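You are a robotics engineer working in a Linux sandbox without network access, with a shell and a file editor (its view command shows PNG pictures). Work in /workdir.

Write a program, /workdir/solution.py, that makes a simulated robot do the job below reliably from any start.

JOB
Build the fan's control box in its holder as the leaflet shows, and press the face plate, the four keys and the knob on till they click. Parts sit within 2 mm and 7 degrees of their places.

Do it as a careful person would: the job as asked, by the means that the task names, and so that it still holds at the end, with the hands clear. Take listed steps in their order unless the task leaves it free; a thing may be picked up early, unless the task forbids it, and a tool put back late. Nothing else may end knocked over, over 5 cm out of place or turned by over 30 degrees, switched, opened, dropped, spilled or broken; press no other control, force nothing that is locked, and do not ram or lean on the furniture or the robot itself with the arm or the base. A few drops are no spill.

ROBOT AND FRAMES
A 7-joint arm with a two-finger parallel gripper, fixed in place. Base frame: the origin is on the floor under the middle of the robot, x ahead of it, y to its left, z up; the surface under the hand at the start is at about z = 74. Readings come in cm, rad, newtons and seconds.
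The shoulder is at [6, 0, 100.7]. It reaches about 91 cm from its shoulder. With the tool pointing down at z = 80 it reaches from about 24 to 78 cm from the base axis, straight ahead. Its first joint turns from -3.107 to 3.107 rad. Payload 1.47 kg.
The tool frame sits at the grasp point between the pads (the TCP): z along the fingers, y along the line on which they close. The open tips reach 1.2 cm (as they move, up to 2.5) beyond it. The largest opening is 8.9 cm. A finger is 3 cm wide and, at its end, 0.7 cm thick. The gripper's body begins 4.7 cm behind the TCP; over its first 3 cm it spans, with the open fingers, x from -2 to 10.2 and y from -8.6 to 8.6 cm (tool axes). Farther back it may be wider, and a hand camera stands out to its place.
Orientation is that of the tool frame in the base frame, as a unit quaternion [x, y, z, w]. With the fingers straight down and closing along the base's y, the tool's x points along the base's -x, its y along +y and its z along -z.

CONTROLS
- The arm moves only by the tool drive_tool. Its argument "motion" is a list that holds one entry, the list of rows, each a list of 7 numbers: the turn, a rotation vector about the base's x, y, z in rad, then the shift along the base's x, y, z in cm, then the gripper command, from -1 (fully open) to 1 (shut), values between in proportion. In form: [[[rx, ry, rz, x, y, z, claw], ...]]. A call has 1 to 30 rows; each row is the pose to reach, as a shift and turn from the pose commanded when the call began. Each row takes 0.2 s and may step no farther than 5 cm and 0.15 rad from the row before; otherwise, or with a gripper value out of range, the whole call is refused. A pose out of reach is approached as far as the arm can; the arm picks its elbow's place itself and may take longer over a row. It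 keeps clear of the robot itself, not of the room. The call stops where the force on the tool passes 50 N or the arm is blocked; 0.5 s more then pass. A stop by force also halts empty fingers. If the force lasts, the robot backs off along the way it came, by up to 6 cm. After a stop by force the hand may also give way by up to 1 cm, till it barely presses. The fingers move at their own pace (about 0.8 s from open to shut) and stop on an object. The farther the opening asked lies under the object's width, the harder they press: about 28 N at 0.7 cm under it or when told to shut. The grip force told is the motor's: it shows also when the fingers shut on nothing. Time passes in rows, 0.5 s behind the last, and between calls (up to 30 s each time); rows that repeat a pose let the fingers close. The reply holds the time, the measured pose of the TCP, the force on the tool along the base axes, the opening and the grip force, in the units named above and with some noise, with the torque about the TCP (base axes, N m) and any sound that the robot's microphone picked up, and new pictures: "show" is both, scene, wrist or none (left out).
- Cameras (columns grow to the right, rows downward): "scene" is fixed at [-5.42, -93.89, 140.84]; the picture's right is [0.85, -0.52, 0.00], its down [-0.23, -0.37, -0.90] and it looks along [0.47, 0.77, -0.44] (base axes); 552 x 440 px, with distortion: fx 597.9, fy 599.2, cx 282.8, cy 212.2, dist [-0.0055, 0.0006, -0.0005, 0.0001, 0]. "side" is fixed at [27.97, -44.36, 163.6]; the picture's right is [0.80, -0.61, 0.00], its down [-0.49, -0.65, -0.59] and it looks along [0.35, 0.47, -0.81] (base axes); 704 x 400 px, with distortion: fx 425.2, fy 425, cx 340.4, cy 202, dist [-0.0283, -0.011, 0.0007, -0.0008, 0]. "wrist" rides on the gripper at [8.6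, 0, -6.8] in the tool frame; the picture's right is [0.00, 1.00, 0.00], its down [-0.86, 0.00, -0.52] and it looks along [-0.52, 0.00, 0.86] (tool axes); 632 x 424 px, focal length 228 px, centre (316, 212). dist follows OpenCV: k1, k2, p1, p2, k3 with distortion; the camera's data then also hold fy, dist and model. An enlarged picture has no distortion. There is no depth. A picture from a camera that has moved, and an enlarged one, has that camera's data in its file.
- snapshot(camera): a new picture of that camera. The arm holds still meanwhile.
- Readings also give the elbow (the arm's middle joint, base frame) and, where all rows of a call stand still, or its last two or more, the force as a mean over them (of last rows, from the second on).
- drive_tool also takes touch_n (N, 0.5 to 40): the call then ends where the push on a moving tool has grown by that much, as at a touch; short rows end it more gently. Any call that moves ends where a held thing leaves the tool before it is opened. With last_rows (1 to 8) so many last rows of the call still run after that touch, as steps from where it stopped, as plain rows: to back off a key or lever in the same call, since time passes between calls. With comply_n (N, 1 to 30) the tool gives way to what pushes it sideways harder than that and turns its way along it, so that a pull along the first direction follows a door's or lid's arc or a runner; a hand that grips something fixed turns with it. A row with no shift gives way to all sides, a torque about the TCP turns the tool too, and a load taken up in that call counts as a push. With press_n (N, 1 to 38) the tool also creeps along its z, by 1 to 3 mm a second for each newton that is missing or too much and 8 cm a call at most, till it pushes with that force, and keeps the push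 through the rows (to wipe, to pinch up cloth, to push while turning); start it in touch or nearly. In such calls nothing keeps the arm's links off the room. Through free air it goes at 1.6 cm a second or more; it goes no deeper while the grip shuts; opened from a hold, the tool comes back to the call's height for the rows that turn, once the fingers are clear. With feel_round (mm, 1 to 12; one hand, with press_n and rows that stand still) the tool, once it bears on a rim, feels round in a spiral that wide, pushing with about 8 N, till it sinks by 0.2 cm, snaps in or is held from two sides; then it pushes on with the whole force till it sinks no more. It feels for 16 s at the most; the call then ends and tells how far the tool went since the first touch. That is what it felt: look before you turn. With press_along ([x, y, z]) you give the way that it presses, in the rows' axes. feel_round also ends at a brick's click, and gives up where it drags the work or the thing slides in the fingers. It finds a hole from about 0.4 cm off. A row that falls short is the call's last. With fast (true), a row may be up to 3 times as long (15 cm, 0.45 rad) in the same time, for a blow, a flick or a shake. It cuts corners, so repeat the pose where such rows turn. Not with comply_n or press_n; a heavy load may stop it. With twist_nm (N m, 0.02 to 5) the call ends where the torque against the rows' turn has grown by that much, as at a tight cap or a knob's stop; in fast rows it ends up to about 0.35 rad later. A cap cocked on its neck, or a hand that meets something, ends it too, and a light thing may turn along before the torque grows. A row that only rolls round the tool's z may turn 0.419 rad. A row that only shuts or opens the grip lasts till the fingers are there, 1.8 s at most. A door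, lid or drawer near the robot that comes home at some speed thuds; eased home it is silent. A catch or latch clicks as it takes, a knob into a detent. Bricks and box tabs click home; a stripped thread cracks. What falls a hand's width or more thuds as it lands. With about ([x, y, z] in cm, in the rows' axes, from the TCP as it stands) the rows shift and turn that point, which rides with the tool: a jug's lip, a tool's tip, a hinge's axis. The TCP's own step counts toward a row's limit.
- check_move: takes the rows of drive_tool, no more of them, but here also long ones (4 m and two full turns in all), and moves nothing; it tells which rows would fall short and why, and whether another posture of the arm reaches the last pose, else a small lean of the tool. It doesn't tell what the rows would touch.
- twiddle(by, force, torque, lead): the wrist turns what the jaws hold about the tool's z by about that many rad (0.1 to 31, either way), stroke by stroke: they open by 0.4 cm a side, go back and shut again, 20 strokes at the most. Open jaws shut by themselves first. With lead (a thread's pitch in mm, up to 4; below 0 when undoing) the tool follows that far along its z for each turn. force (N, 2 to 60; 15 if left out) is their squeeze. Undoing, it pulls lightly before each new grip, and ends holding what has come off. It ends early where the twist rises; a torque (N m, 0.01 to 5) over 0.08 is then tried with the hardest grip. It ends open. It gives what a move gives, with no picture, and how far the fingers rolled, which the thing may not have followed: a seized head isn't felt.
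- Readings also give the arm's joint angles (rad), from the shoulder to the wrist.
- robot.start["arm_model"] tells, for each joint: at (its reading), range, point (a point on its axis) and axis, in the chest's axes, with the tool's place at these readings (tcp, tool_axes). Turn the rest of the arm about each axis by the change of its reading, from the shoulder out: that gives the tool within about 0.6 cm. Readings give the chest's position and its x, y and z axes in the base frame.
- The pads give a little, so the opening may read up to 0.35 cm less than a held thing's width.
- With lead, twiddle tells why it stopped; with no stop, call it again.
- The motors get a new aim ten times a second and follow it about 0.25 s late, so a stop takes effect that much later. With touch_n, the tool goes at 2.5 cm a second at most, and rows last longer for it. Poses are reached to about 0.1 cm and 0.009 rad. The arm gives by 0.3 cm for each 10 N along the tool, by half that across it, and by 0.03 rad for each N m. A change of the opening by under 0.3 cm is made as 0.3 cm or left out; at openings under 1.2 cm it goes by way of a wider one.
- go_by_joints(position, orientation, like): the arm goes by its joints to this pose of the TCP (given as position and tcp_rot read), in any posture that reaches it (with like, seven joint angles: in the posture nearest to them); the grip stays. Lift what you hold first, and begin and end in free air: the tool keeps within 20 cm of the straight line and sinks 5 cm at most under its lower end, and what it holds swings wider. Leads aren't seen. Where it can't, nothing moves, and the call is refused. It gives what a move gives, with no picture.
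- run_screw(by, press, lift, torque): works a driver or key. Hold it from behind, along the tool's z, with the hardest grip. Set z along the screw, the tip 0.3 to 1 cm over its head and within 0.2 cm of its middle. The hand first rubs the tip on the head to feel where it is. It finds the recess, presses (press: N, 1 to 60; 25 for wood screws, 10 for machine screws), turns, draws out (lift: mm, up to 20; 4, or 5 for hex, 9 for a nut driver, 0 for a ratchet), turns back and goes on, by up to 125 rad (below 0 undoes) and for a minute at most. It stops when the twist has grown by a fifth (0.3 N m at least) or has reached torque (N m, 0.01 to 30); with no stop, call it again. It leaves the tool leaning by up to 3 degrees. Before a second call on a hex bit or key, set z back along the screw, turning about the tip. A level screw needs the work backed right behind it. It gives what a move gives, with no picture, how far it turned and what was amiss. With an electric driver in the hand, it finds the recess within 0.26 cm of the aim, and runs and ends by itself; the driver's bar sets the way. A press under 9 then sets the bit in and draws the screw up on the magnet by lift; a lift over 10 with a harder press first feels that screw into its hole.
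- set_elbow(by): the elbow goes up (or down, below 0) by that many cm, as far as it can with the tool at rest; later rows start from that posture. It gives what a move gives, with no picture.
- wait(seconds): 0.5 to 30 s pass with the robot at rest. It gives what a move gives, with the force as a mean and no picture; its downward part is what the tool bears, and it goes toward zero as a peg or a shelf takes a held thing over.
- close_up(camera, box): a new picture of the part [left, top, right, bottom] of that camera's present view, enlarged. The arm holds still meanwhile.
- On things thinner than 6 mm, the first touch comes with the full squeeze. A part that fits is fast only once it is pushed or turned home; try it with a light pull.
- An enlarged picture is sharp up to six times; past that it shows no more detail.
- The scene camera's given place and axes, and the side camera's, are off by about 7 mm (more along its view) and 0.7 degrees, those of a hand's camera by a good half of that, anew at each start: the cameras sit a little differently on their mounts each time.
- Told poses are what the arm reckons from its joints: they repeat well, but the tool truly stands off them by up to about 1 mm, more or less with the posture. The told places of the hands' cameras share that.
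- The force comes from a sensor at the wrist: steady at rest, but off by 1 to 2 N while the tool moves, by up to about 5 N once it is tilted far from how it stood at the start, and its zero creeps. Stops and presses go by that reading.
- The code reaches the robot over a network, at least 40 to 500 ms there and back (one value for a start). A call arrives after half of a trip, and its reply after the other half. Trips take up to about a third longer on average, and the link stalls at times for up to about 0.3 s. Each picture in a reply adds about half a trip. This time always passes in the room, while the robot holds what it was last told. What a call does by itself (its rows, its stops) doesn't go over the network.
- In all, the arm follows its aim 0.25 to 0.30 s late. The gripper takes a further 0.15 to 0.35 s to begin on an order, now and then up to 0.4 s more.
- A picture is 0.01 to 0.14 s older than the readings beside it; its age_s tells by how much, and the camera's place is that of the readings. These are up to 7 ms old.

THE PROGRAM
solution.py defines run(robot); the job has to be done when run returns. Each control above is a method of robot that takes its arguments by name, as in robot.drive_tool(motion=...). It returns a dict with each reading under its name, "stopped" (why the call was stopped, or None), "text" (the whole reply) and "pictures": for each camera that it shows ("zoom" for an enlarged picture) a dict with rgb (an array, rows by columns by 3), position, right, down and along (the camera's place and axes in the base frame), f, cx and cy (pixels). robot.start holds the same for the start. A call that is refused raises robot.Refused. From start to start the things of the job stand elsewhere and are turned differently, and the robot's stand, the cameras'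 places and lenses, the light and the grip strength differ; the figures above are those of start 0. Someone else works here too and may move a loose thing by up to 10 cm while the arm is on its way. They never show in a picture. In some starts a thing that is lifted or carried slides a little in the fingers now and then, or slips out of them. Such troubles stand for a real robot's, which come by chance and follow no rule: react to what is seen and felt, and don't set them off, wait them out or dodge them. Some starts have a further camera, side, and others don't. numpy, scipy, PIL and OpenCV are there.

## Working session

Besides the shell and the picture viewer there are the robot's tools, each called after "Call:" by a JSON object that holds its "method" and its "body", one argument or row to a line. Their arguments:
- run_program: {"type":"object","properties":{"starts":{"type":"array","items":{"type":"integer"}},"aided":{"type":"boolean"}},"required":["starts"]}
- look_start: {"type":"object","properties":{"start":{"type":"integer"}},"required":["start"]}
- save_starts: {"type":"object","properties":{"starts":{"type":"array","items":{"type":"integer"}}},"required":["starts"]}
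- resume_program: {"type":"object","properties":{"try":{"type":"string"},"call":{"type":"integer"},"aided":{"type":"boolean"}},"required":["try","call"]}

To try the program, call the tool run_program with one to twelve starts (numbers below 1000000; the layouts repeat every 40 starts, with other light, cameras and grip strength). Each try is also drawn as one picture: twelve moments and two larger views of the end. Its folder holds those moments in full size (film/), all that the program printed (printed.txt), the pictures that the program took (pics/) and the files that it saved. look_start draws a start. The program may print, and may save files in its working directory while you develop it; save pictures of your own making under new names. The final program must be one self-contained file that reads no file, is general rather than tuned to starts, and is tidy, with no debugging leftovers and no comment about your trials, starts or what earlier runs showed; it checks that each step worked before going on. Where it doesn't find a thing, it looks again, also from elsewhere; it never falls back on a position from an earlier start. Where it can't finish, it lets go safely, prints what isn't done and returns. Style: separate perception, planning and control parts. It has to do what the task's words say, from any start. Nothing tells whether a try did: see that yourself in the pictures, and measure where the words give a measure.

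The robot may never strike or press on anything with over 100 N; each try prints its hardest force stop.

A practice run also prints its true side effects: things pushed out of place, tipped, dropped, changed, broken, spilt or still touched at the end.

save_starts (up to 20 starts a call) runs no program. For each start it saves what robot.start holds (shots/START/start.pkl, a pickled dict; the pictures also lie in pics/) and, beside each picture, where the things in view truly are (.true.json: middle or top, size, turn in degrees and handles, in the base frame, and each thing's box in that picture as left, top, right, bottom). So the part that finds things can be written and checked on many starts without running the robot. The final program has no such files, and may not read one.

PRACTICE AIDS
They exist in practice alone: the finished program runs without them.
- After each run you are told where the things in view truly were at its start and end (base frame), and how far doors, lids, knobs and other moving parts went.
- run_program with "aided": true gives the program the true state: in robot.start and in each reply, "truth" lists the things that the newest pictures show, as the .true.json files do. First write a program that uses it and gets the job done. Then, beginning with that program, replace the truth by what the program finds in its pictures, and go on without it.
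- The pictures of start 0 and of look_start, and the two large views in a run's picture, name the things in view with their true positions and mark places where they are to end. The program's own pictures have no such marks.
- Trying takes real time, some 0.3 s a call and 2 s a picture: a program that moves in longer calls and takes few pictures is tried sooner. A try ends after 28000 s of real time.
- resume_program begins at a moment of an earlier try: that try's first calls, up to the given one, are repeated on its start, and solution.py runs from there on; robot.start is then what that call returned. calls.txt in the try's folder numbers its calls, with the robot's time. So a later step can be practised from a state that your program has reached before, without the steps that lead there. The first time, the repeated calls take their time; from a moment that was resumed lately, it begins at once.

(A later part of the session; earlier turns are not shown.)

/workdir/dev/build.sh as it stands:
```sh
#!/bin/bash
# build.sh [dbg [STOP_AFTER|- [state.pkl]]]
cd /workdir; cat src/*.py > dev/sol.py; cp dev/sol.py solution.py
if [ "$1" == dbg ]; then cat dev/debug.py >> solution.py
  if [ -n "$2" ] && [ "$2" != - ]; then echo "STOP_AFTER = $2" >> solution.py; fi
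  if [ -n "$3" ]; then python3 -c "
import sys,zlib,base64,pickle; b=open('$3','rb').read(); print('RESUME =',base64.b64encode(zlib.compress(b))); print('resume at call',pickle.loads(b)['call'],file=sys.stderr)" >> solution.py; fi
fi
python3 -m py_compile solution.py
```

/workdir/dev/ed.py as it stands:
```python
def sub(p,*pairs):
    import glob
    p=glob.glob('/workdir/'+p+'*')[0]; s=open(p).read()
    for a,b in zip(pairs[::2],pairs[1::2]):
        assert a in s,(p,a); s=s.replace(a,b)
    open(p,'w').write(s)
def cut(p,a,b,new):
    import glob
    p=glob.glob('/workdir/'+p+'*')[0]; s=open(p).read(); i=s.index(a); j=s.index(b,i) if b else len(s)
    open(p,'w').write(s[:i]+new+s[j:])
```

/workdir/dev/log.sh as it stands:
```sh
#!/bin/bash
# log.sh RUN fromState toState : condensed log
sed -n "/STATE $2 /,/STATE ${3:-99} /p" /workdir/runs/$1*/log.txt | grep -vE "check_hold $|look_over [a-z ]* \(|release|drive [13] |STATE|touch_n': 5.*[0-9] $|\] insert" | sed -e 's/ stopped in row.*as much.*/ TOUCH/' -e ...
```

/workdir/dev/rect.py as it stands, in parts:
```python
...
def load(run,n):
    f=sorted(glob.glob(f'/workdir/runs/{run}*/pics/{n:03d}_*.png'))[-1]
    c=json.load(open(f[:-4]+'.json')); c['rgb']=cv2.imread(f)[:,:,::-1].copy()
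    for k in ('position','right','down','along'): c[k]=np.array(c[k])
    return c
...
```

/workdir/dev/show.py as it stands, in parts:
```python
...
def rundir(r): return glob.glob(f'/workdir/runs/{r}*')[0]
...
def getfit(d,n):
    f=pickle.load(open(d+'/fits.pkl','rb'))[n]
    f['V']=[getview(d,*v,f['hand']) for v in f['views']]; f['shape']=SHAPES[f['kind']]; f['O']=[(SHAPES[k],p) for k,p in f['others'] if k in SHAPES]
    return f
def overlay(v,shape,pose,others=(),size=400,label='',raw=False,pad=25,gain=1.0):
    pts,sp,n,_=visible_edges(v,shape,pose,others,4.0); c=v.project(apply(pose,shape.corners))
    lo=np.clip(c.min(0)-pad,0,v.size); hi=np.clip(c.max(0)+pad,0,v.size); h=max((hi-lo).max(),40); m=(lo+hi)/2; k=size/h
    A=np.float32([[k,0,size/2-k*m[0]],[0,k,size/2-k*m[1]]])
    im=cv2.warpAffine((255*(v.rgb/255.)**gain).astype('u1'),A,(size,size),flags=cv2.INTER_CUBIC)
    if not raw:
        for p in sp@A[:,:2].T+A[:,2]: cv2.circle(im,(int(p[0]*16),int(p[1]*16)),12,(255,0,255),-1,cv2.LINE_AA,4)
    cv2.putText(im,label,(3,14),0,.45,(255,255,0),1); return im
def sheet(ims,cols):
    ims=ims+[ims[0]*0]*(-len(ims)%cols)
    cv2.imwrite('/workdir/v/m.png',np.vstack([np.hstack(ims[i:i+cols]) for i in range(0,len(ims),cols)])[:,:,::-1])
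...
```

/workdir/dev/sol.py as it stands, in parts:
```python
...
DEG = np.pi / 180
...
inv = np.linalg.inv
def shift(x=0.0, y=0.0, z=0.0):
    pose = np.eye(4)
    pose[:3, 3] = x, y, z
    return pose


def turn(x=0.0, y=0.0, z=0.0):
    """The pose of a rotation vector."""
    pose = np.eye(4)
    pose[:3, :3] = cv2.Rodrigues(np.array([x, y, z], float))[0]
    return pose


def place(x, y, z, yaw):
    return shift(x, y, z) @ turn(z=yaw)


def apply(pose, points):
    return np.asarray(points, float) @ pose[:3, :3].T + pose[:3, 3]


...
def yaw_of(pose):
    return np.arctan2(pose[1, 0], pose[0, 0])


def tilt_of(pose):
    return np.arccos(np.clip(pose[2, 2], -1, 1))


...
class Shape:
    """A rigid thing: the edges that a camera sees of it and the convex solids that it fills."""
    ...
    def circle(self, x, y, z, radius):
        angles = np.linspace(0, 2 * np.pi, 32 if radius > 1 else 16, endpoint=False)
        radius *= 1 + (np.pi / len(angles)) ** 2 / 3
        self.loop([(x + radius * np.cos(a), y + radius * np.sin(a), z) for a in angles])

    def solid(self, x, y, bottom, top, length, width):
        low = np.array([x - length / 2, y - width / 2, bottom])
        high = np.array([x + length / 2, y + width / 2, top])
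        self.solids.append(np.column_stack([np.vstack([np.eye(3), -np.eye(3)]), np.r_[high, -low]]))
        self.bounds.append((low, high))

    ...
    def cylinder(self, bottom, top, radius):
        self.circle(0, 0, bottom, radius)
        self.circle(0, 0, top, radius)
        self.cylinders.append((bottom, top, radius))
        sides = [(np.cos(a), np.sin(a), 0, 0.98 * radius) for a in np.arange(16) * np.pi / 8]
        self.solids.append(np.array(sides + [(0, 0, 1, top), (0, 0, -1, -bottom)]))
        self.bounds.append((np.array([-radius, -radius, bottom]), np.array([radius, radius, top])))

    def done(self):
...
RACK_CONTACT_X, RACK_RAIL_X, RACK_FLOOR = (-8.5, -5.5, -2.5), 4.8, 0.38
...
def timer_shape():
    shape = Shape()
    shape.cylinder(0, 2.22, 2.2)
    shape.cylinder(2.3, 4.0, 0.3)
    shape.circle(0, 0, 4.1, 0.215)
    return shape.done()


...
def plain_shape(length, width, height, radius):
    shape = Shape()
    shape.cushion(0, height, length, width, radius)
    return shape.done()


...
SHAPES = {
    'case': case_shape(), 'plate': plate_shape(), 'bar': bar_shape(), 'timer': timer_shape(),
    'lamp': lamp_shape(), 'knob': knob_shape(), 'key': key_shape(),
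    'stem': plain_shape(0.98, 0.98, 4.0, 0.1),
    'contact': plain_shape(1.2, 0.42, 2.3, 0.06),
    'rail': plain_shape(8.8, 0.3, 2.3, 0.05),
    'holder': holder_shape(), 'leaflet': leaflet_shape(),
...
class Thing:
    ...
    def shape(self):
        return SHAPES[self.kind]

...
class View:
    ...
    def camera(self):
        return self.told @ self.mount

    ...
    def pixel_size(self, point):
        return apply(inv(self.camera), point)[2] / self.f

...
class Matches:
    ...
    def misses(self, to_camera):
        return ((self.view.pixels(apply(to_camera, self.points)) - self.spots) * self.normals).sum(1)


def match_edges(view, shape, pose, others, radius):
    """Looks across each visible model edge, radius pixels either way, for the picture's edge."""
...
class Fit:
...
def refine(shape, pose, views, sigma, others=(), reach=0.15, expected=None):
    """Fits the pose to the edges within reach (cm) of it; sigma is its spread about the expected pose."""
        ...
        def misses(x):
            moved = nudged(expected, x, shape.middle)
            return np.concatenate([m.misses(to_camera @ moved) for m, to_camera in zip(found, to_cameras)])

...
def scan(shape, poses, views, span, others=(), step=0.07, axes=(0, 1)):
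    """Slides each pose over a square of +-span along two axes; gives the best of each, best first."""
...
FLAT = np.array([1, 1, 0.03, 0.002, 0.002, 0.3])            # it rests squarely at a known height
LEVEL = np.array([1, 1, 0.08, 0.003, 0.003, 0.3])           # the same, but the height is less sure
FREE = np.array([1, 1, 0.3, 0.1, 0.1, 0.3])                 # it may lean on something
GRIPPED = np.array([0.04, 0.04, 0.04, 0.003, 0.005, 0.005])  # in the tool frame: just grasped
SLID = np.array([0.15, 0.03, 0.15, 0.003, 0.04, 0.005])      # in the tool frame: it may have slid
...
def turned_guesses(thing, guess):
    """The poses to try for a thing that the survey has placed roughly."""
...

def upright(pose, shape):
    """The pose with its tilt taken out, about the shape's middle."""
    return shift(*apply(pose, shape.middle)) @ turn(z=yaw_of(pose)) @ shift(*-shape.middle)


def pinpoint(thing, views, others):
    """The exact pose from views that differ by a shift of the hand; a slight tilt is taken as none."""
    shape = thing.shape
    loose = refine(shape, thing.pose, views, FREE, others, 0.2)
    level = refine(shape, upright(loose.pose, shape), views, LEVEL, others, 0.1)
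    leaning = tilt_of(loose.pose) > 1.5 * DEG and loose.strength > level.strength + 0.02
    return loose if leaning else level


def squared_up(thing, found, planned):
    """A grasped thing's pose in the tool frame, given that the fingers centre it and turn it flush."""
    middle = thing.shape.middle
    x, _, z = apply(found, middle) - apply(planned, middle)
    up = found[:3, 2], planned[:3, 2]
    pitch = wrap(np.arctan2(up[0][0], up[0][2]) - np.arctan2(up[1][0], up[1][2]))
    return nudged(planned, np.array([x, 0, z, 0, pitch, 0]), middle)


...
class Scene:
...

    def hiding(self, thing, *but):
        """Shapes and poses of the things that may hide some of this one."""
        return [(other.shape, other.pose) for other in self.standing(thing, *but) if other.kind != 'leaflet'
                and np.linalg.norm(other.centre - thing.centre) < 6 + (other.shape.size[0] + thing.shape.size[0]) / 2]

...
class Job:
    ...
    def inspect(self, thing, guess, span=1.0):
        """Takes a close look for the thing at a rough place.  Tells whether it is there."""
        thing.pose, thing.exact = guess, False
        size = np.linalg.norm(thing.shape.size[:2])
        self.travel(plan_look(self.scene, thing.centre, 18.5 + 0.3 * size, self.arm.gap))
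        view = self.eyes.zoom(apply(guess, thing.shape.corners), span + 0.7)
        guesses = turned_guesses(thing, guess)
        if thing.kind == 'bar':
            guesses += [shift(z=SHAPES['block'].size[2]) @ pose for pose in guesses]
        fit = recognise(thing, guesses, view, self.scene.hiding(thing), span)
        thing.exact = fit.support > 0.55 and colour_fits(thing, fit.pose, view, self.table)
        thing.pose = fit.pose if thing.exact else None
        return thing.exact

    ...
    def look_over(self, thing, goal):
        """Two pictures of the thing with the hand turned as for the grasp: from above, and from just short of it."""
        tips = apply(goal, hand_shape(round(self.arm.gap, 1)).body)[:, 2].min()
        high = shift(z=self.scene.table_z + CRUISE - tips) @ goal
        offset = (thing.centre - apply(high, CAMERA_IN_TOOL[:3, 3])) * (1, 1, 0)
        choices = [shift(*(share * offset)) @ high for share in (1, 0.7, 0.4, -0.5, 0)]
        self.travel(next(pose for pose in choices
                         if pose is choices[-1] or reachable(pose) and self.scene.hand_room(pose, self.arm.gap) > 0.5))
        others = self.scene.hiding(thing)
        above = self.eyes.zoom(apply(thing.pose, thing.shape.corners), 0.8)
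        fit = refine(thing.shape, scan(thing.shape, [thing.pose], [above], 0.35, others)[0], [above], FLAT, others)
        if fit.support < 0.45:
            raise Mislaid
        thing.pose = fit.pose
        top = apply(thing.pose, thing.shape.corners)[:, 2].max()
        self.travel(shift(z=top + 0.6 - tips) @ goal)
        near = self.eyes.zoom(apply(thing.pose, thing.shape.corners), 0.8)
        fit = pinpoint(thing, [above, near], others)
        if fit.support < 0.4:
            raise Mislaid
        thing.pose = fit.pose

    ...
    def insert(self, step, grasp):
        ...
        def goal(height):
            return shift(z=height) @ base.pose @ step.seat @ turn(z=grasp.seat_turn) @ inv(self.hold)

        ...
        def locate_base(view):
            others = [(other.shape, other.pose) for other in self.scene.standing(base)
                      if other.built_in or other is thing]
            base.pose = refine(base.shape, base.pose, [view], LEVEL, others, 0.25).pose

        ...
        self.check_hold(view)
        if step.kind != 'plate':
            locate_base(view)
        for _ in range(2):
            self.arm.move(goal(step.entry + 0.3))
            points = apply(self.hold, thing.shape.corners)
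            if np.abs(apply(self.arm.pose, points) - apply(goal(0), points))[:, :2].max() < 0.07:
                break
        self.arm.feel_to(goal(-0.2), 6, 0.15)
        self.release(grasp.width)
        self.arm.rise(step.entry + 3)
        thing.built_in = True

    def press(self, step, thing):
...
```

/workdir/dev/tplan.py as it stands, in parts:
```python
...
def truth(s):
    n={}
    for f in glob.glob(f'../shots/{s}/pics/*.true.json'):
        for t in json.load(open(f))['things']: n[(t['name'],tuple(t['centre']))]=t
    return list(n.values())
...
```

```bash
cd /workdir; dev/log.sh 016 1 | grep -v "look_over" | head -120
```

```text
[90] build_in black stem x0.6
[90] pick stem grasp(0.000,0.000,4.790|90.00) w1.0 o2.4
[96] fit#151 pinpoint stem v[93, 96] (70.162,-28.141,73.986|33.05 t0.2,0.3) s1.00/1.00
[96] fit#152 pinpoint stem v[93, 96] (70.175,-28.154,73.991|33.06) s1.00/1.00
[98] drive 10 T3 [70.11, -28.21, 78.82] F [-0.6, 0.5, -0.4] gap 2.43 
[100] fit#153 pick stem v[100] (-0.002,-0.004,-4.802|-90.00 t0.0,0.3) s0.97/0.93
[104] fit#154 check_hold stem v[104] (0.037,0.032,-4.792|-90.02 t0.0,0.3) s0.84/0.84
[104] fit#155 locate_base case v[104] (61.130,8.025,74.936|-90.03 t-0.1,0.2) s0.83/0.82
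[107] drive 13 T6 [61.14, 7.47, 80.18] F [-2.1, 0.2, 2.8] gap 0.99 
[109] build_in black stem x-1.8
[109] pick stem grasp(0.000,0.000,4.790|90.00) w1.0 o2.4
[115] fit#157 pinpoint stem v[112, 115] (68.869,-12.331,73.986|36.50 t0.1,0.1) s1.00/1.00
[115] fit#158 pinpoint stem v[112, 115] (68.875,-12.337,73.989|36.48) s1.00/1.00
[117] drive 10 T3 [68.88, -12.37, 78.78] F [-0.5, 0.4, -0.2] gap 2.39 
[119] fit#159 pick stem v[119] (0.047,0.021,-4.798|-90.00 t0.0,-0.2) s0.92/0.87
[123] fit#160 check_hold stem v[123] (0.029,0.034,-4.820|-90.01 t0.0,-0.3) s0.76/0.72
[123] fit#161 locate_base case v[123] (61.142,8.008,74.928|-89.97 t-0.2,0.2) s0.85/0.83
[125] drive 14 T6 [61.14, 9.83, 80.18] F [-0.7, 0.5, 0.6] gap 0.99 TOUCH
[127] build_in black stem x-4.2
[127] bring_near stem
[127] pick stem grasp(0.000,0.099,4.419|90.00 t-15.0,0.0) w1.0 o2.4
[133] fit#163 pinpoint stem v[130, 133] (78.713,-6.101,73.953|71.32 t0.1,0.1) s1.00/1.00
[133] fit#164 pinpoint stem v[130, 133] (78.717,-6.108,73.956|71.47) s1.00/1.00
[135] drive 13 T3 [78.61, -6.11, 78.38] F [-0.8, 0.3, -0.6] gap 2.39 
[137] fit#165 pick stem v[137] (1.030,0.015,-4.297|-90.00 t0.0,-14.9) s0.92/0.90
[138] set_down grasp(0.000,0.099,4.419|90.00 t-15.0,0.0) w1.0 o2.4
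[141] drive 15 T2 [50.8, -3.11, 78.35] F [-0.6, 0.3, 0.1] gap 0.99 TOUCH
[143] inspect stem (50.890,-3.139,73.961|90.00)
[145] fit#168 recognise stem (50.940,-3.124,73.964|90.53) s1.00/1.00
[145] = inspect True
[145] pick stem grasp(0.000,0.000,4.790|90.00) w1.0 o2.4
[151] fit#175 pinpoint stem v[148, 151] (50.925,-3.155,73.976|89.84 t-0.1,0.4) s1.00/1.00
[151] fit#176 pinpoint stem v[148, 151] (50.948,-3.151,73.978|89.54) s1.00/1.00
[153] drive 10 T3 [50.98, -3.15, 78.78] F [-0.2, 0.4, -0.3] gap 2.47 
[155] fit#177 pick stem v[155] (0.016,0.030,-4.806|-90.01 t0.0,0.2) s0.93/0.81
[159] fit#178 check_hold stem v[159] (0.038,0.049,-4.791|-90.02 t0.0,0.3) s0.73/0.70
[159] fit#179 locate_base case v[159] (61.180,8.012,74.956|-89.93 t-0.2,0.2) s0.84/0.83
[161] drive 14 T6 [61.14, 12.31, 80.16] F [-1.5, 0.2, -0.4] gap 0.99 TOUCH
[163] build_in black stem x-6.6
[163] bring_near stem
[163] pick stem grasp(-0.000,-1.200,4.090|90.00) w1.0 o1.7
[169] fit#181 pinpoint stem v[166, 169] (65.573,-24.539,73.928|40.98 t0.2,0.2) s0.96/0.98
[169] fit#182 pinpoint stem v[166, 169] (65.586,-24.551,73.931|40.98) s0.98/0.99
[171] drive 13 T3 [66.41, -25.5, 77.98] F [-0.7, 0.2, 0.1] gap 1.6 
[173] fit#183 pick stem v[173] (1.257,-0.001,-4.046|-90.00 t0.0,0.2) s0.89/0.89
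[174] set_down grasp(-0.000,-1.200,4.090|90.00) w1.0 o1.7
[177] drive 14 T2 [58.03, -32.35, 77.99] F [-0.9, 0.5, -0.1] gap 0.99 TOUCH
[179] inspect stem (56.883,-31.795,73.961|60.00)
[181] fit#188 recognise stem (56.942,-31.827,73.964|60.10) s1.00/1.00
[181] = inspect True
[181] pick stem grasp(0.000,0.000,4.790|90.00) w1.0 o2.4
[187] fit#193 pinpoint stem v[184, 187] (56.955,-31.818,73.973|59.46 t0.0,0.2) s1.00/1.00
[187] fit#194 pinpoint stem v[184, 187] (56.963,-31.820,73.977|59.36) s0.99/0.99
[189] drive 10 T3 [57.0, -31.79, 78.81] F [-0.5, 0.3, 0.0] gap 2.47 
[191] fit#195 pick stem v[191] (0.012,0.035,-4.850|-90.01 t0.0,-0.1) s0.74/0.73
[195] fit#196 check_hold stem v[195] (0.062,0.047,-4.825|-90.02 t0.0,-0.4) s0.84/0.82
[195] fit#197 locate_base case v[195] (61.149,8.014,74.982|-90.03 t-0.2,0.2) s0.76/0.74
[197] drive 14 T6 [61.14, 14.62, 80.18] F [-2.2, -0.2, 3.4] gap 0.99 
[199] build_in steel bar x-3.0
[199] pick bar grasp(0.000,0.000,2.540|0.00) w2.0 o3.4
[202] drive 2 [72.56, 8.07, 83.1] F [-0.6, -0.1, -0.4] gap 3.38 
[206] fit#199 pinpoint bar v[203, 206] (72.509,-0.628,74.763|91.00 t1.0,-0.0) s0.63/0.73
[206] fit#200 pinpoint bar v[203, 206] (72.501,-0.628,74.804|90.81) s0.69/0.74
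[208] drive 7 T3 [72.51, -0.68, 77.35] F [-0.7, 0.3, -0.3] gap 3.38 
[210] fit#201 pick bar v[210] (-0.010,0.019,-2.518|-0.09 t-0.0,-0.1) s0.81/0.81
[215] fit#202 check_hold bar v[215] (-0.049,0.074,-2.501|-0.31 t-0.0,-0.2) s0.74/0.73
[215] fit#203 locate_base case v[215] (61.145,7.990,74.996|-89.95 t-0.2,0.2) s0.77/0.77
[217] drive 25 T6 [61.23, 11.0, 79.05] F [-0.3, 0.4, 1.6] gap 2.01 
[219] build_in orange contact x0.6
[219] pick contact grasp(0.000,-1.150,3.897|-90.00) w1.2 o1.9
[225] fit#205 pinpoint contact v[222, 225] (63.625,-9.103,74.432|-90.07 t-0.3,-1.1) s0.95/0.97
[225] fit#206 pinpoint contact v[222, 225] (63.582,-9.092,74.430|-90.08) s0.93/0.97
[227] drive 7 T3 [62.51, -9.11, 78.35] F [-0.9, 0.7, -0.7] gap 1.82 
[229] fit#207 pick contact v[229] (-1.066,0.010,-3.915|90.00) s0.64/0.60
[233] fit#208 check_hold contact v[233] (-1.098,0.004,-3.920|90.01 t-0.0,0.5) s0.71/0.64
[233] fit#209 locate_base case v[233] (60.997,7.859,74.852|-89.88 t-0.2,0.1) s0.86/0.84
[235] drive 12 T6 [58.21, 7.32, 79.31] F [-1.4, 0.1, 4.8] gap 1.22 
[237] build_in orange contact x-1.8
[237] pick contact grasp(0.000,-1.150,3.897|-90.00) w1.2 o1.9
[243] fit#211 pinpoint contact v[240, 243] (63.618,-12.076,74.458|-89.97 t-0.0,-0.8) s0.96/0.98
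[243] fit#212 pinpoint contact v[240, 243] (63.585,-12.075,74.456|-90.04) s0.94/0.97
[245] drive 7 T3 [62.44, -12.08, 78.34] F [-0.9, 0.3, -0.5] gap 1.79 
[247] fit#213 pick contact v[247] (-1.130,0.028,-3.910|90.00 t0.0,-0.5) s0.75/0.75
[251] fit#214 check_hold contact v[251] (-1.127,0.040,-3.904|90.00 t-0.0,0.2) s0.72/0.66
[251] fit#215 locate_base case v[251] (60.899,7.817,74.839|-89.76 t-0.2,0.1) s0.86/0.85
[253] drive 12 T6 [58.05, 9.68, 79.32] F [0.0, 0.2, 0.3] gap 1.22 TOUCH
[255] build_in orange contact x-4.2
[255] pick contact grasp(0.000,-1.150,3.897|-90.00) w1.2 o2.6
[261] fit#217 pinpoint contact v[258, 261] (63.638,-15.076,74.484|-90.07 t-0.5,-0.2) s0.63/0.74
[261] fit#218 pinpoint contact v[258, 261] (63.630,-15.063,74.486|-90.60) s0.69/0.79
[263] drive 7 T3 [62.53, -15.05, 78.39] F [-0.9, 0.1, -0.6] gap 2.58 
[265] fit#219 pick contact v[265] (-1.069,0.026,-3.904|90.01 t-0.0,-0.5) s0.84/0.75
[269] fit#220 check_hold contact v[269] (-1.046,0.032,-3.960|90.02 t-0.0,-0.7) s0.78/0.70
[269] fit#221 locate_base case v[269] (60.924,7.930,74.829|-89.79 t-0.2,0.1) s0.90/0.90
[271] drive 11 T6 [58.13, 12.21, 79.37] F [0.5, 0.3, 0.7] gap 1.22 TOUCH
[273] build_in yellow rail x-3.0
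[273] pick rail grasp(-5.100,0.000,4.169|180.00) w0.3 o1.7
[279] fit#223 pinpoint rail v[276, 279] (63.490,-22.346,74.269|-89.87 t0.5,0.0) s0.91/0.96
[279] fit#224 pinpoint rail v[276, 279] (63.491,-22.361,74.268|-89.86) s0.93/0.97
[281] drive 7 T3 [63.43, -17.26, 78.44] F [-0.9, 0.4, -0.5] gap 1.79 
[283] fit#225 pick rail v[283] (-5.102,0.037,-4.164|179.98 t-0.0,0.1) s0.87/0.87
[288] fit#226 check_hold rail v[288] (-5.084,0.036,-4.158|179.96 t-0.0,0.2) s0.84/0.84
[288] fit#227 locate_base case v[288] (60.935,7.875,74.781|-89.96 t-0.2,0.1) s0.66/0.65
[290] drive 10 T6 [62.71, 5.81, 79.46] F [-0.7, 0.5, 0.4] gap 0.42 TOUCH
[292] build_in metal timer x5.8
[292] pick timer grasp(0.000,0.000,3.710|-165.00) w4.4 o5.8
[298] fit#229 pinpoint timer v[295, 298] (43.863,1.845,73.655|-4.93 t-0.0,0.3) s0.32/0.64
[298] fit#230 pinpoint timer v[295, 298] (43.872,1.845,73.654|-4.97) s0.32/0.63
[298] ! pick Mislaid 
[298] ! build_in Mislaid 
[298] Traceback (most recent call last):
 File "solution.py", line 1644, in run
 _run(_Proxy(robot))
 ~~~~^^^^^^^^^^^^^^^
 File "solution.py", line 1551, in run
 job.build_in(step)
 ~~~~~~~~~~~~^^^^^^
 File "solution.py", line 1615, in g
 r = f(s, *a, **k)
 File "solution.py", line 1539, in build_in
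```

```bash
cd /workdir; python3 dev/show.py 016 c=2 s=640 p=0 215 227 230:1 212:1
```

```text
(no output)
```

View /workdir/v/m.png

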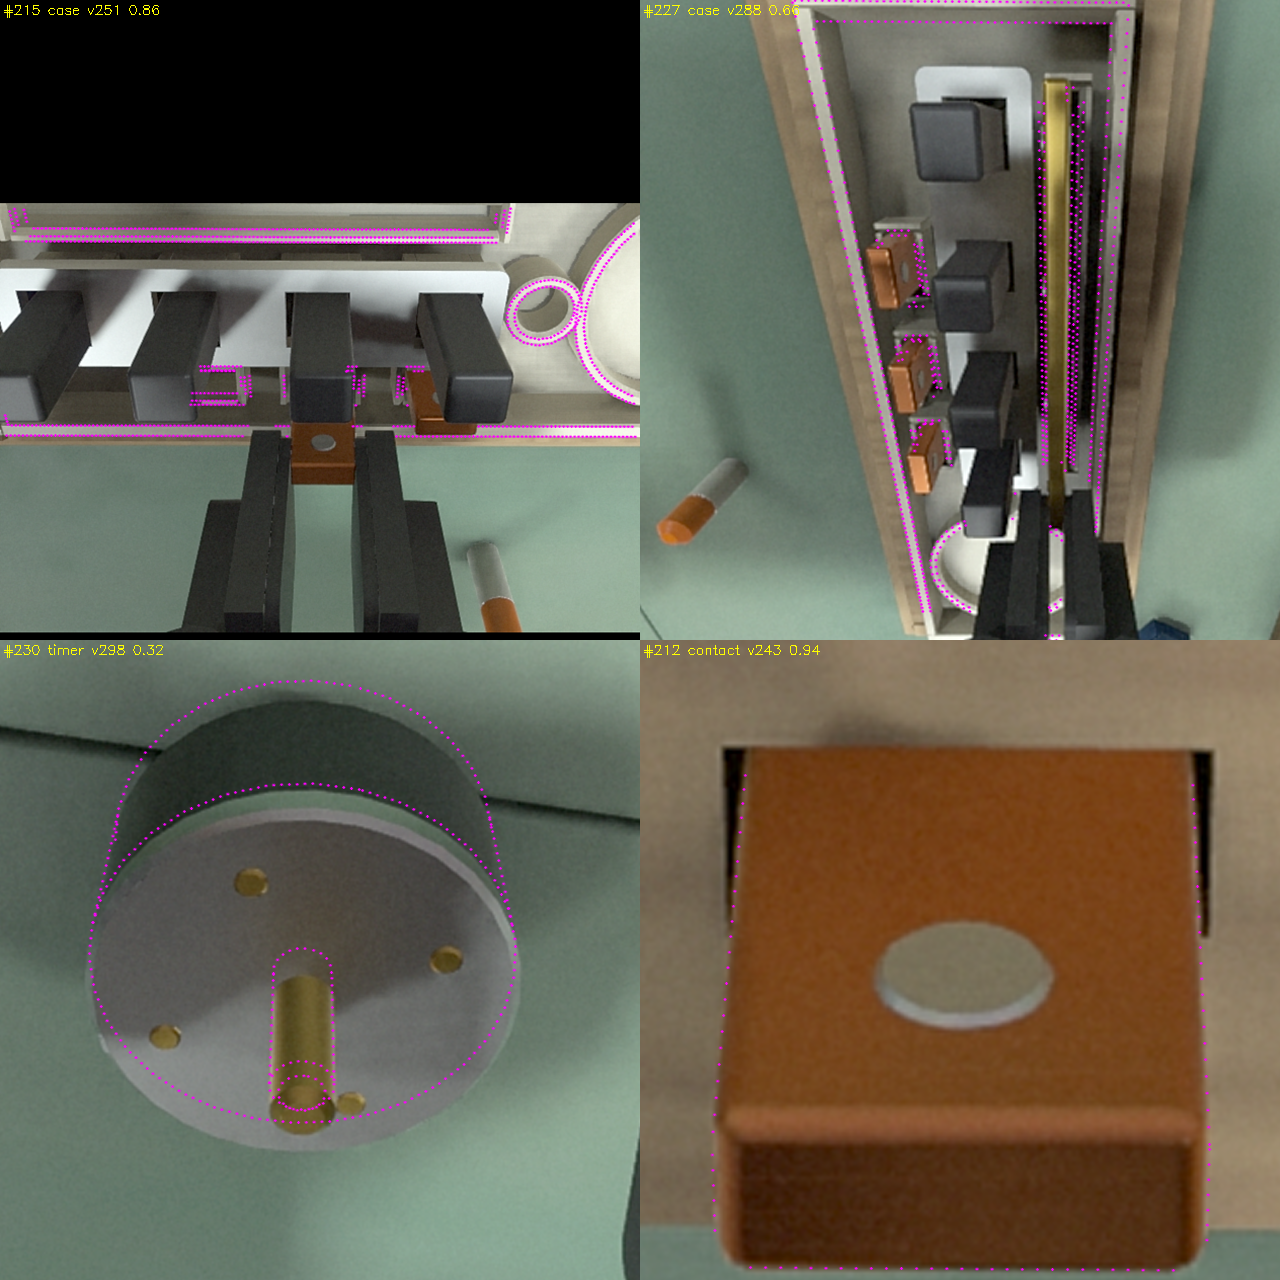

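```bash
cd /workdir/dev; python3 - <<'E'
from ed import *
from tplan import truth
print({t['name']:t['size'] for t in truth(0)})
cut('src/20',"FLAT = ","FREE = ",'''FLAT = np.array([1, 1, 0.003, 0.0005, 0.0005, 0.3])         # it rests squarely at a known height
''')
sub('src/20',"GRIPPED = np.array([0.04, 0.04, 0.04, 0.003, 0.005, 0.005])","GRIPPED = np.array([0.08, 0.04, 0.003, 0.002, 0.002, 0.005])")
cut('src/35',"def upright(","def squared_up",'''def resting(pose, shape, heights):
    """The pose without its tilt, on the nearest of the heights."""
    x, y, z = apply(pose, shape.middle)
    return place(x, y, min(heights, key=lambda height: abs(height + shape.middle[2] - z)), yaw_of(pose))


def pinpoint(thing, views, others, heights):
    """The exact pose from views that differ by a shift of the hand: at rest on one of the heights, or leaning."""
    loose = refine(thing.shape, thing.pose, views, FREE, others, 0.2)
    flat = refine(thing.shape, resting(loose.pose, thing.shape, heights), views, FLAT, others, 0.12)
    leaning = tilt_of(loose.pose) > 1.5 * DEG or abs(loose.pose[2, 3] - flat.pose[2, 3]) > 0.25
    return loose if leaning and loose.strength > flat.strength + 0.05 else flat


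''')
sub('src/40',"    def hiding(self","""    def rest_heights(self, thing):
        \"\"\"The heights at which a loose thing's underside may rest.\"\"\"
        raised = {'bar': SHAPES['block'].size[2], 'contact': RACK_FLOOR, 'rail': RACK_FLOOR}
        return [self.table_z] + ([self.table_z + raised[thing.kind]] if thing.kind in raised else [])

    def hiding(self""")
sub('src/60',"pinpoint(thing, [above, near], others)","pinpoint(thing, [above, near], others, self.scene.rest_heights(thing))",
"""        guesses = turned_guesses(thing, guess)
        if thing.kind == 'bar':
            guesses += [shift(z=SHAPES['block'].size[2]) @ pose for pose in guesses]
""","""        guesses = [pose for height in self.scene.rest_heights(thing)
                   for pose in turned_guesses(thing, resting(guess, thing.shape, [height]))]
""",
"base.pose = refine(base.shape, base.pose, [view], LEVEL, others, 0.25).pose","""rough = scan(base.shape, [base.pose], [view], 0.25, others, 0.04)[0]
            base.pose = refine(base.shape, rough, [view], FLAT, others, 0.1).pose""",
"goal(-0.2), 6","goal(-0.35), 6",
"        thing.built_in = True\n","        thing.pose, thing.built_in = base.pose @ step.seat @ turn(z=grasp.seat_turn), True\n")
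sub('src/10',"plain_shape(1.2, 0.42, 2.3, 0.06)","plain_shape(1.2, 0.48, 2.3, 0.08)","plain_shape(8.8, 0.3, 2.3, 0.05)","plain_shape(8.8, 0.39, 2.3, 0.07)")
E
./build.sh dbg; cat > pfit.py <<'E'
"""fit model parameters to logged views with z anchored"""
from show import *
from scipy.optimize import minimize
def gather(runs,kind,callers=('pinpoint',)):
    out=[]
    for r in runs:
        d=rundir(r); F=pickle.load(open(d+'/fits.pkl','rb')); z=pickle.load(open(d+'/state00.pkl','rb'))['z']; seen=set()
        for f in F:
            key=tuple(v[0] for v in f['views'])
            if f['kind']==kind and f['caller'] in callers and key not in seen:
                seen.add(key); g=getfit(d,f['n']); g['z']=z; out.append(g)
    return out
def cost(shape,data,rest,verbose=False):
    tot=0
    for g in data:
        p=resting(g['pose'],shape,[g['z']+r for r in rest]); f=refine(shape,p,g['V'],FLAT,g['O'],.12); g['pose']=f.pose; c=[]
        for v in g['V']:
            px=v.pixel_size(apply(f.pose,shape.middle)); m=match_edges(v,shape,f.pose,g['O'],max(3,int(.06/px)))
            e=np.abs(m.misses(inv(v.camera)@f.pose))*px
            c.append(((e**2/(e**2+.02**2)).sum()+(m.tried-len(e)))/max(m.tried,1))
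        tot+=np.mean(c)
        if verbose: print('  ',np.round(c,2),f.pose[:3,3].round(3),round(f.support,2))
    return tot/len(data)
def tune(make,p,data,rest=(0,),steps=(.04,.02,.01)):
    p=dict(p); best=cost(make(**p),data,rest); print('start',round(best,3))
    for st in steps:
        for k in p:
            for sg in (1,-1):
                for _ in range(4):
                    q=dict(p); q[k]=round(q[k]+sg*st,3); c=cost(make(**q),data,rest)
                    if c<best-.002: best,p=c,q
                    else: break
    print(p,round(best,3)); cost(make(**p),data,rest,True); return p
E
python3 - <<'E'
from pfit import *
D=gather(['016'],'stem')[:4]; tune(lambda w,h,r:plain_shape(w,w,h,r),dict(w=.98,h=4,r=.1),D,steps=(.02,.01))
D=gather(['016'],'contact'); tune(plain_shape,dict(length=1.2,width=.48,height=2.3,radius=.08),D,[.38])
D=gather(['016'],'rail'); tune(plain_shape,dict(length=8.8,width=.39,height=2.3,radius=.07),D,[.38])
def timer(r0,z0,r1,z1,r2,z2,zs,rs):
    s=Shape(); s.cylinder(z0,z1,r0); s.circle(0,0,z2,r2); s.cylinder(2.3,zs,rs); s.circle(0,0,4.1,.215); return s.done()
D=gather(['016'],'timer'); tune(timer,dict(r0=2.2,z0=.05,r1=2.2,z1=2.2,r2=2.12,z2=2.28,zs=4.0,rs=.3),D)
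E
```

```text
{'cream switch case': [17.6, 5.8, 1.6], 'black key stem': [1.0, 1.0, 4.0], 'orange pilot lamp': [0.9, 0.9, 3.4], 'steel latch bar': [9.2, 2.0, 0.4], 'copper speed contact': [1.2, 0.5, 2.3], 'brass contact rail': [8.8, 0.4, 2.3], 'clockwork timer': [4.4, 4.4, 4.1], 'grey face plate': [17.6, 5.8, 1.7], 'red push key': [2.0, 2.6, 1.5], 'white push key': [2.0, 2.6, 1.5], 'yellow push key': [2.0, 2.6, 1.5]}
start 0.134
{'w': 0.98, 'h': 4.02, 'r': 0.1} 0.117
   [0.19 0.1 ] [ 70.176 -28.154  73.961] 1.0
   [0.06 0.07] [ 68.874 -12.336  73.961] 1.0
   [0.14 0.11] [78.719 -6.11  73.961] 1.0
   [0.15 0.11] [50.95  -3.15  73.961] 0.98
start 0.26
{'length': 1.19, 'width': 0.53, 'height': 2.32, 'radius': 0.08} 0.16
   [0.18 0.18] [63.566 -9.088 74.341] 0.96
   [0.03 0.24] [ 63.571 -12.081  74.341] 0.99
   [0.2  0.12] [ 63.577 -15.069  74.341] 0.84
start 0.255
{'length': 8.76, 'width': 0.39, 'height': 2.3, 'radius': 0.07} 0.245
   [0.22 0.27] [ 63.539 -22.377  74.341] 0.87
start 0.572
{'r0': 2.16, 'z0': 0.09, 'r1': 2.24, 'z1': 2.16, 'r2': 2.16, 'z2': 2.16, 'zs': 4.02, 'rs': 0.3} 0.33
   [0.05 0.61] [43.879  1.844 73.961] 0.53
```

```bash
cd /workdir/dev; python3 - <<'E'
from ed import *
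sub('src/10',"plain_shape(1.2, 0.48, 2.3, 0.08)","plain_shape(1.19, 0.51, 2.31, 0.08)","plain_shape(8.8, 0.39, 2.3, 0.07)","plain_shape(8.78, 0.39, 2.3, 0.07)","plain_shape(0.98, 0.98, 4.0, 0.1)","plain_shape(0.98, 0.98, 4.01, 0.1)")
from pfit import *
D=gather(['016'],'timer'); g=D[0]
s=Shape(); s.cylinder(0,1.92,2.2); s.circle(0,0,2.2,2.2); s.circle(0,0,2.3,2.12); s.cylinder(2.3,4.0,.3); s.circle(0,0,4.1,.215); s.solid(0,0,1.9,2.28,2.9,2.9); s.done()
p=refine(s,resting(g['pose'],s,[g['z']]),g['V'][:1],FLAT).pose
sheet([overlay(v,s,p,(),660,'',False,5,.6) for v in g['V']],2)
E
```

```text
(no output)
```

View /workdir/v/m.png

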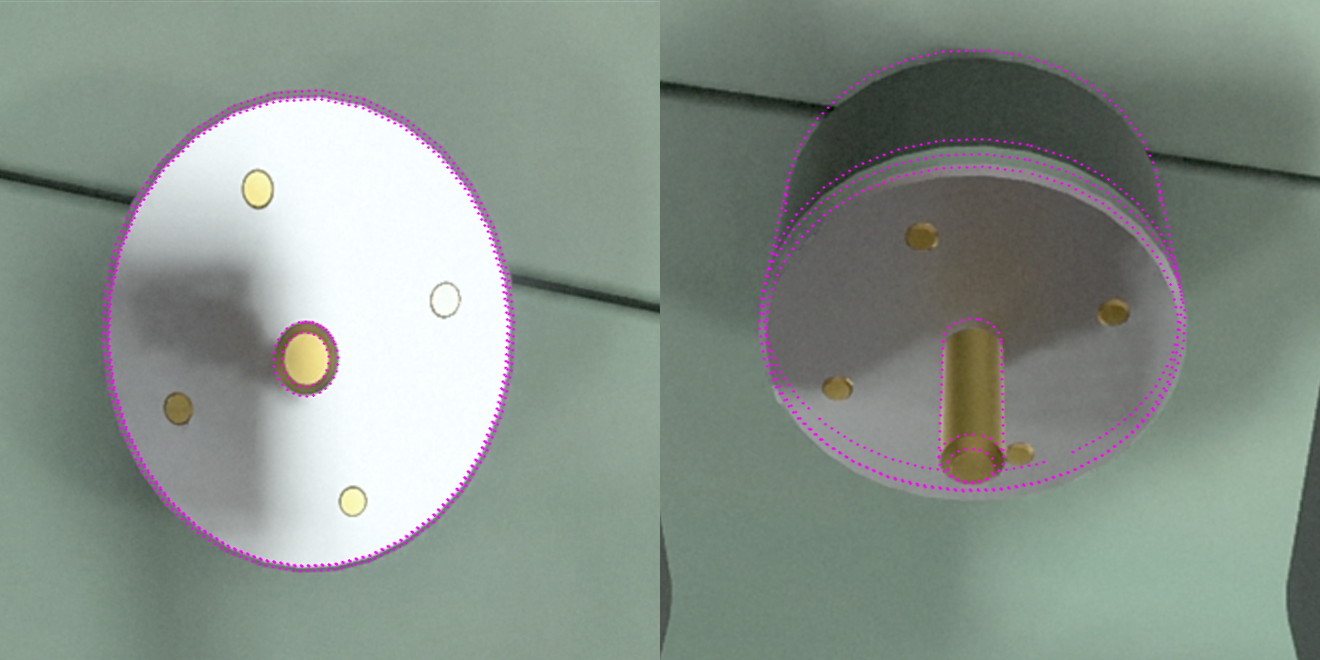

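```bash
cd /workdir/dev; python3 - <<'E'
from ed import *
sub('src/10',"""    shape.cylinder(0, 2.22, 2.2)
""","""    shape.cylinder(0, 2.2, 2.2)
    shape.circle(0, 0, 1.92, 2.2)
    shape.circle(0, 0, 2.3, 2.115)
""")
sub('src/20',"FREE = ","LEVEL = np.array([1, 1, 0.04, 0.001, 0.001, 0.3])           # the same, allowing for the arm's own error\nFREE = ")
cut('src/35',"    loose = refine(thing.shape, thing.pose, views, FREE","    leaning = ",'''    shape = thing.shape
    ray = thing.centre - views[0].camera[:3, 3]
    start = scan(shape, [shift(*(ray / ray[2] * dz)) @ thing.pose for dz in np.arange(-5, 6) * 0.04],
                 views[1:], 0, others, 0.03)[0]
    loose = refine(shape, start, views, FREE, others, 0.15)
    rest = resting(loose.pose, shape, heights)
    flat = refine(shape, resting(loose.pose, shape, [loose.pose[2, 3]]), views, LEVEL, others, 0.1, rest)
''')
sub('src/35',"abs(loose.pose[2, 3] - flat.pose[2, 3]) > 0.25","abs(loose.pose[2, 3] - rest[2, 3]) > 0.25")
sub('src/60',"thing.pose, thing.built_in = base.pose","thing.pose, thing.built_in = base.pose")
E
./build.sh dbg; sed -i 's/ | cut -c1-150/ | cut -c1-170/' log.sh
```

```text
(no output)
```

Call:
{"method": "run_program", "body": {
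  "starts": [0]
}}

```text
start 0: the program ran to its end; ended at 904 s after 488 calls; force stops 0; side effects: none; picture: runs/017_start0/film.png
truly, at the start (base frame, cm): cream switch case middle [51.8, 29.6, 74.8], turned -86.0 degrees; black key stem middle [78.7, -6.0, 76.0], turned -19.0 degrees; black key stem middle [68.9, -12.3, 76.0], turned -54.0 degrees; black key stem middle [65.6, -24.5, 76.0], turned 41.0 degrees; black key stem middle [70.2, -28.1, 76.0], turned 124.0 degrees; orange pilot lamp middle [51.6, 4.9, 75.7], turned 81.0 degrees; steel latch bar middle [72.5, -0.7, 75.1], turned -89.0 degrees; copper speed contact middle [63.5, -9.0, 75.5], turned -90.0 degrees; copper speed contact middle [63.5, -12.0, 75.5], turned -90.0 degrees; copper speed contact middle [63.5, -15.0, 75.5], turned -90.0 degrees; brass contact rail middle [63.5, -22.3, 75.5], turned -90.0 degrees; clockwork timer middle [43.8, 1.9, 76.1], turned 119.0 degrees; grey face plate middle [69.2, 36.8, 74.8], turned -83.0 degrees; red push key middle [63.6, -32.7, 74.7], turned -129.0 degrees; white push key middle [62.6, 22.6, 74.7], turned -154.0 degrees; yellow push key middle [52.8, -30.1, 74.7], turned -52.0 degrees
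truly, at the end (base frame, cm): cream switch case middle [61.1, 8.0, 75.8], turned -90.0 degrees; black key stem middle [61.1, 12.2, 77.4], turned 90.0 degrees; black key stem middle [61.1, 9.8, 77.4], turned 90.0 degrees; black key stem middle [61.1, 14.6, 77.4], turned 180.0 degrees; black key stem middle [61.1, 7.4, 77.4], turned -90.0 degrees; orange pilot lamp middle [61.1, 5.5, 77.1], turned 156.0 degrees; steel latch bar middle [61.2, 11.0, 76.8], turned 90.0 degrees; copper speed contact middle [59.3, 7.3, 76.5], turned -90.0 degrees; copper speed contact middle [59.3, 9.8, 76.5], turned -90.0 degrees; copper speed contact middle [59.3, 12.2, 76.5], turned -90.0 degrees; brass contact rail middle [62.9, 11.0, 76.5], turned 90.0 degrees; clockwork timer middle [61.2, 2.2, 77.4], turned -157.0 degrees; grey face plate middle [61.1, 8.0, 77.5], turned -90.0 degrees; red push key middle [61.0, 14.6, 79.4], turned -90.0 degrees; white push key middle [61.0, 12.2, 79.4], turned -90.0 degrees; yellow push key middle [61.1, 9.8, 79.4], turned 91.0 degrees
```

```bash
cd /workdir; dev/log.sh 017 6 | grep -vE "look_over|T3|build_in|T2" | head -100
```

```text
[220] pick contact grasp(0.000,-1.150,3.897|-90.00) w1.2 o1.9
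[226] fit#205 pinpoint contact v[223, 226] (63.603,-9.072,74.356|-90.22 t-0.6,-1.6) s0.97/0.99
[226] fit#206 pinpoint contact v[223, 226] (63.546,-9.052,74.356|-91.10) s1.00/1.00
[230] fit#207 pick contact v[230] (-1.111,-0.019,-3.906|90.01 t-0.0,-0.1) s0.94/0.94
[234] fit#208 check_hold contact v[234] (-1.101,-0.024,-3.967|90.01 t0.0,-0.6) s0.74/0.67
[234] fit#209 locate_base case v[234] (61.069,7.917,74.967|-89.82) s0.89/0.89
[236] drive 12 T6 [58.16, 7.31, 79.26] F [-1.1, 0.6, -0.2] gap 1.22 TOUCH
[238] pick contact grasp(0.000,-1.150,3.897|-90.00) w1.2 o1.9
[244] fit#211 pinpoint contact v[241, 244] (63.634,-12.048,74.431|-90.18 t0.3,-0.9) s0.72/0.80
[244] fit#212 pinpoint contact v[241, 244] (63.545,-12.050,74.360|-90.85) s0.85/0.89
[248] fit#213 pick contact v[248] (-1.105,0.020,-3.925|90.01 t-0.0,-0.2) s0.81/0.79
[252] fit#214 check_hold contact v[252] (-1.101,0.021,-3.943|90.01 t-0.0,-0.1) s0.85/0.81
[252] fit#215 locate_base case v[252] (61.068,7.891,74.967|-89.84) s0.87/0.86
[254] drive 13 T6 [58.18, 9.7, 79.25] F [-0.7, 0.3, -0.3] gap 1.22 TOUCH
[256] pick contact grasp(0.000,-1.150,3.897|-90.00) w1.2 o2.6
[262] fit#217 pinpoint contact v[259, 262] (63.606,-15.084,74.296|-89.15 t-0.4,-1.8) s0.98/0.98
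[262] fit#218 pinpoint contact v[259, 262] (63.561,-15.068,74.323|-90.15) s0.96/0.98
[266] fit#219 pick contact v[266] (-1.024,-0.005,-3.887|90.00) s0.79/0.78
[270] fit#220 check_hold contact v[270] (-1.003,-0.008,-3.892|90.01 t-0.0,0.2) s0.75/0.72
[270] fit#221 locate_base case v[270] (61.037,7.914,74.967|-90.04) s0.80/0.79
[272] drive 13 T6 [58.26, 12.17, 79.17] F [-1.1, 0.6, -0.1] gap 1.22 TOUCH
[274] pick rail grasp(-5.100,0.000,4.172|180.00) w0.4 o1.8
[280] fit#223 pinpoint rail v[277, 280] (63.528,-22.251,74.208|-90.20 t1.9,0.8) s0.55/0.72
[280] fit#224 pinpoint rail v[277, 280] (63.565,-22.307,74.344|-90.14) s0.62/0.75
[284] fit#225 pick rail v[284] (-5.053,0.014,-4.196|179.90) s0.87/0.87
[289] fit#226 check_hold rail v[289] (-5.068,0.034,-4.202|179.81 t-0.0,0.3) s0.79/0.79
[289] fit#227 locate_base case v[289] (61.122,7.966,74.967|-90.13) s0.78/0.78
[291] drive 11 T6 [62.92, 5.88, 79.5] F [-0.7, 0.3, -0.1] gap 0.42 TOUCH
[293] pick timer grasp(0.000,0.000,3.710|180.00) w4.4 o5.8
[299] fit#229 pinpoint timer v[296, 299] (43.819,1.851,74.082|5.97 t0.1,0.2) s0.77/0.79
[299] fit#230 pinpoint timer v[296, 299] (43.824,1.849,74.068|6.24) s0.76/0.79
[303] fit#231 pick timer v[303] (0.018,0.000,-3.762|-180.00 t-0.0,0.1) s0.84/0.83
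[307] fit#232 check_hold timer v[307] (0.068,0.052,-3.758|-180.00 t-0.0,-0.7) s0.73/0.73
[307] fit#233 locate_base case v[307] (61.129,7.975,74.967|-90.13) s0.84/0.84
[310] drive 12 T6 [61.19, 2.22, 79.22] F [-1.0, 0.3, -0.2] gap 4.41 TOUCH
[312] pick lamp grasp(-0.450,0.000,4.888|180.00) w0.9 o2.3
[318] fit#235 pinpoint lamp v[315, 318] (51.758,4.815,74.008|13.22 t-0.6,-0.8) s0.91/0.94
[318] fit#236 pinpoint lamp v[315, 318] (51.708,4.846,73.988|14.97) s0.97/0.96
[322] fit#237 pick lamp v[322] (-0.532,0.015,-4.912|-180.00) s0.84/0.82
[326] fit#238 check_hold lamp v[326] (-0.576,0.042,-4.869|180.00 t0.0,-0.3) s0.73/0.71
[326] fit#239 locate_base case v[326] (61.124,7.935,74.967|-90.06) s0.85/0.84
[328] drive 14 T6 [61.16, 4.9, 80.32] F [-1.1, 0.2, 0.1] gap 0.91 TOUCH
[330] bring_near plate
[330] pick plate grasp(0.005,0.000,2.637|0.00 t0.0,15.0) w5.8 o7.2
[336] fit#241 pinpoint plate v[333, 336] (69.271,36.780,73.986|-83.31 t-0.2,0.6) s0.98/0.97
[336] fit#242 pinpoint plate v[333, 336] (69.284,36.782,73.982|-83.32) s0.97/0.97
[340] fit#243 pick plate v[340] (0.697,0.062,-2.538|0.07 t0.0,-15.1) s0.95/0.94
[341] set_down grasp(0.005,0.000,2.637|0.00 t0.0,15.0) w5.8 o7.2
[346] inspect plate (59.427,33.385,73.968|-150.00)
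[348] fit#250 recognise plate (59.450,33.408,73.968|-149.80) s0.98/0.98
[348] = inspect True
[348] pick plate grasp(0.000,0.000,2.526|0.00) w5.8 o7.2
[354] fit#253 pinpoint plate v[351, 354] (59.484,33.410,73.994|-149.81 t0.1,0.0) s0.98/0.97
[354] fit#254 pinpoint plate v[351, 354] (59.483,33.409,73.990|-149.81) s0.98/0.98
[358] fit#255 pick plate v[358] (0.015,0.019,-2.539|0.14 t-0.0,0.4) s0.99/0.98
[361] fit#256 locate_base case v[361] (61.148,7.977,74.967|-90.06) s0.81/0.81
[364] fit#257 check_hold plate v[364] (-0.006,0.038,-2.531|0.18 t0.0,0.3) s0.81/0.80
[366] drive 26 T6 [61.13, 8.0, 79.27] F [-0.5, 0.7, 0.1] gap 5.81 TOUCH
[368] press grey plate x0.0 plate
[373] pick blue key grasp(-0.400,0.000,3.033|0.00) w2.6 o4.0
[379] fit#259 pinpoint key v[376, 379] (67.046,-4.240,73.950|147.34 t-0.5,-1.1) s0.92/0.94
[379] fit#260 pinpoint key v[376, 379] (67.024,-4.230,73.946|147.30) s0.93/0.94
[383] fit#261 pick key v[383] (0.392,0.031,-3.034|-0.01 t-0.0,-0.1) s0.95/0.95
[387] fit#262 check_hold key v[387] (0.472,0.064,-3.063|-0.05 t0.0,-2.4) s0.74/0.73
[387] fit#263 locate_base plate v[387] (61.126,7.916,76.568|-89.91) s0.97/0.97
[389] drive 13 T6 [61.13, 7.73, 81.7] F [-1.1, 0.5, 0.2] gap 2.58 TOUCH
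[391] press blue key x0.6 blue key
[396] pick yellow key grasp(-0.400,0.000,3.033|0.00) w2.6 o4.0
[402] fit#265 pinpoint key v[399, 402] (52.735,-30.130,73.880|128.06 t2.2,1.8) s0.81/0.89
[402] fit#266 pinpoint key v[399, 402] (52.771,-30.177,73.921|128.02) s0.92/0.94
[406] fit#267 pick key v[406] (0.417,-0.036,-3.090|-0.02 t0.0,0.2) s0.92/0.92
[410] fit#268 check_hold key v[410] (0.413,-0.052,-3.085|0.01 t0.0,1.0) s0.67/0.66
[410] fit#269 locate_base plate v[410] (61.122,7.912,76.569|-89.98) s0.96/0.96
[412] drive 13 T6 [61.12, 10.16, 81.7] F [-1.7, -0.1, 0.3] gap 2.58 TOUCH
[414] press yellow key x-1.8 yellow key
[419] pick white key grasp(0.400,-0.000,3.033|180.00) w2.6 o4.0
[425] fit#271 pinpoint key v[422, 425] (62.710,22.608,73.973|25.56 t0.7,-1.3) s0.84/0.80
[425] fit#272 pinpoint key v[422, 425] (62.682,22.592,73.954|25.55) s0.81/0.78
[429] fit#273 pick key v[429] (0.442,-0.027,-3.048|180.00 t0.0,0.2) s0.87/0.81
[433] fit#274 check_hold key v[433] (0.384,-0.032,-3.036|179.99 t0.0,1.5) s0.63/0.60
[433] fit#275 locate_base plate v[433] (61.103,7.928,76.570|-89.93) s0.93/0.93
[435] drive 14 T6 [61.11, 12.58, 81.71] F [-0.6, 0.1, 0.3] gap 2.58 TOUCH
[437] press white key x-4.2 white key
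[442] pick red key grasp(0.400,-0.000,3.033|180.00) w2.6 o4.0
[448] fit#277 pinpoint key v[445, 448] (63.622,-32.789,73.919|50.79 t-4.8,3.6) s0.93/0.95
[448] fit#278 pinpoint key v[445, 448] (63.709,-32.684,73.981|50.76) s0.88/0.93
[452] fit#279 pick key v[452] (0.399,0.021,-2.930|179.99 t0.0,0.2) s0.84/0.82
[456] fit#280 check_hold key v[456] (0.362,0.041,-2.877|179.97 t0.0,-0.6) s0.84/0.84
[456] fit#281 locate_base plate v[456] (61.102,7.946,76.570|-89.98) s0.91/0.86
[458] drive 13 T6 [61.1, 14.99, 81.65] F [-1.1, 0.5, 0.5] gap 2.58 TOUCH
[460] press red key x-6.6 red key
[465] pick knob grasp(0.000,0.000,2.862|-135.00) w3.1 o4.5
[471] fit#283 pinpoint knob v[468, 471] (76.066,11.448,74.050|-4.93 t-0.1,0.0) s0.88/0.84
[471] fit#284 pinpoint knob v[468, 471] (76.065,11.448,74.043|-5.19) s0.87/0.84
[475] fit#285 pick knob v[475] (-0.047,0.045,-2.868|135.00 t-0.0,0.2) s0.82/0.79
[479] fit#286 check_hold knob v[479] (-0.116,0.091,-2.785|135.00 t-0.0,0.7) s0.91/0.89
[479] fit#287 locate_base plate v[479] (61.154,8.000,76.570|-89.99) s0.95/0.95
[481] drive 14 T6 [61.18, 2.19, 82.17] F [-0.5, 0.5, -0.7] gap 3.12 TOUCH
[483] press black knob x5.8 knob
```

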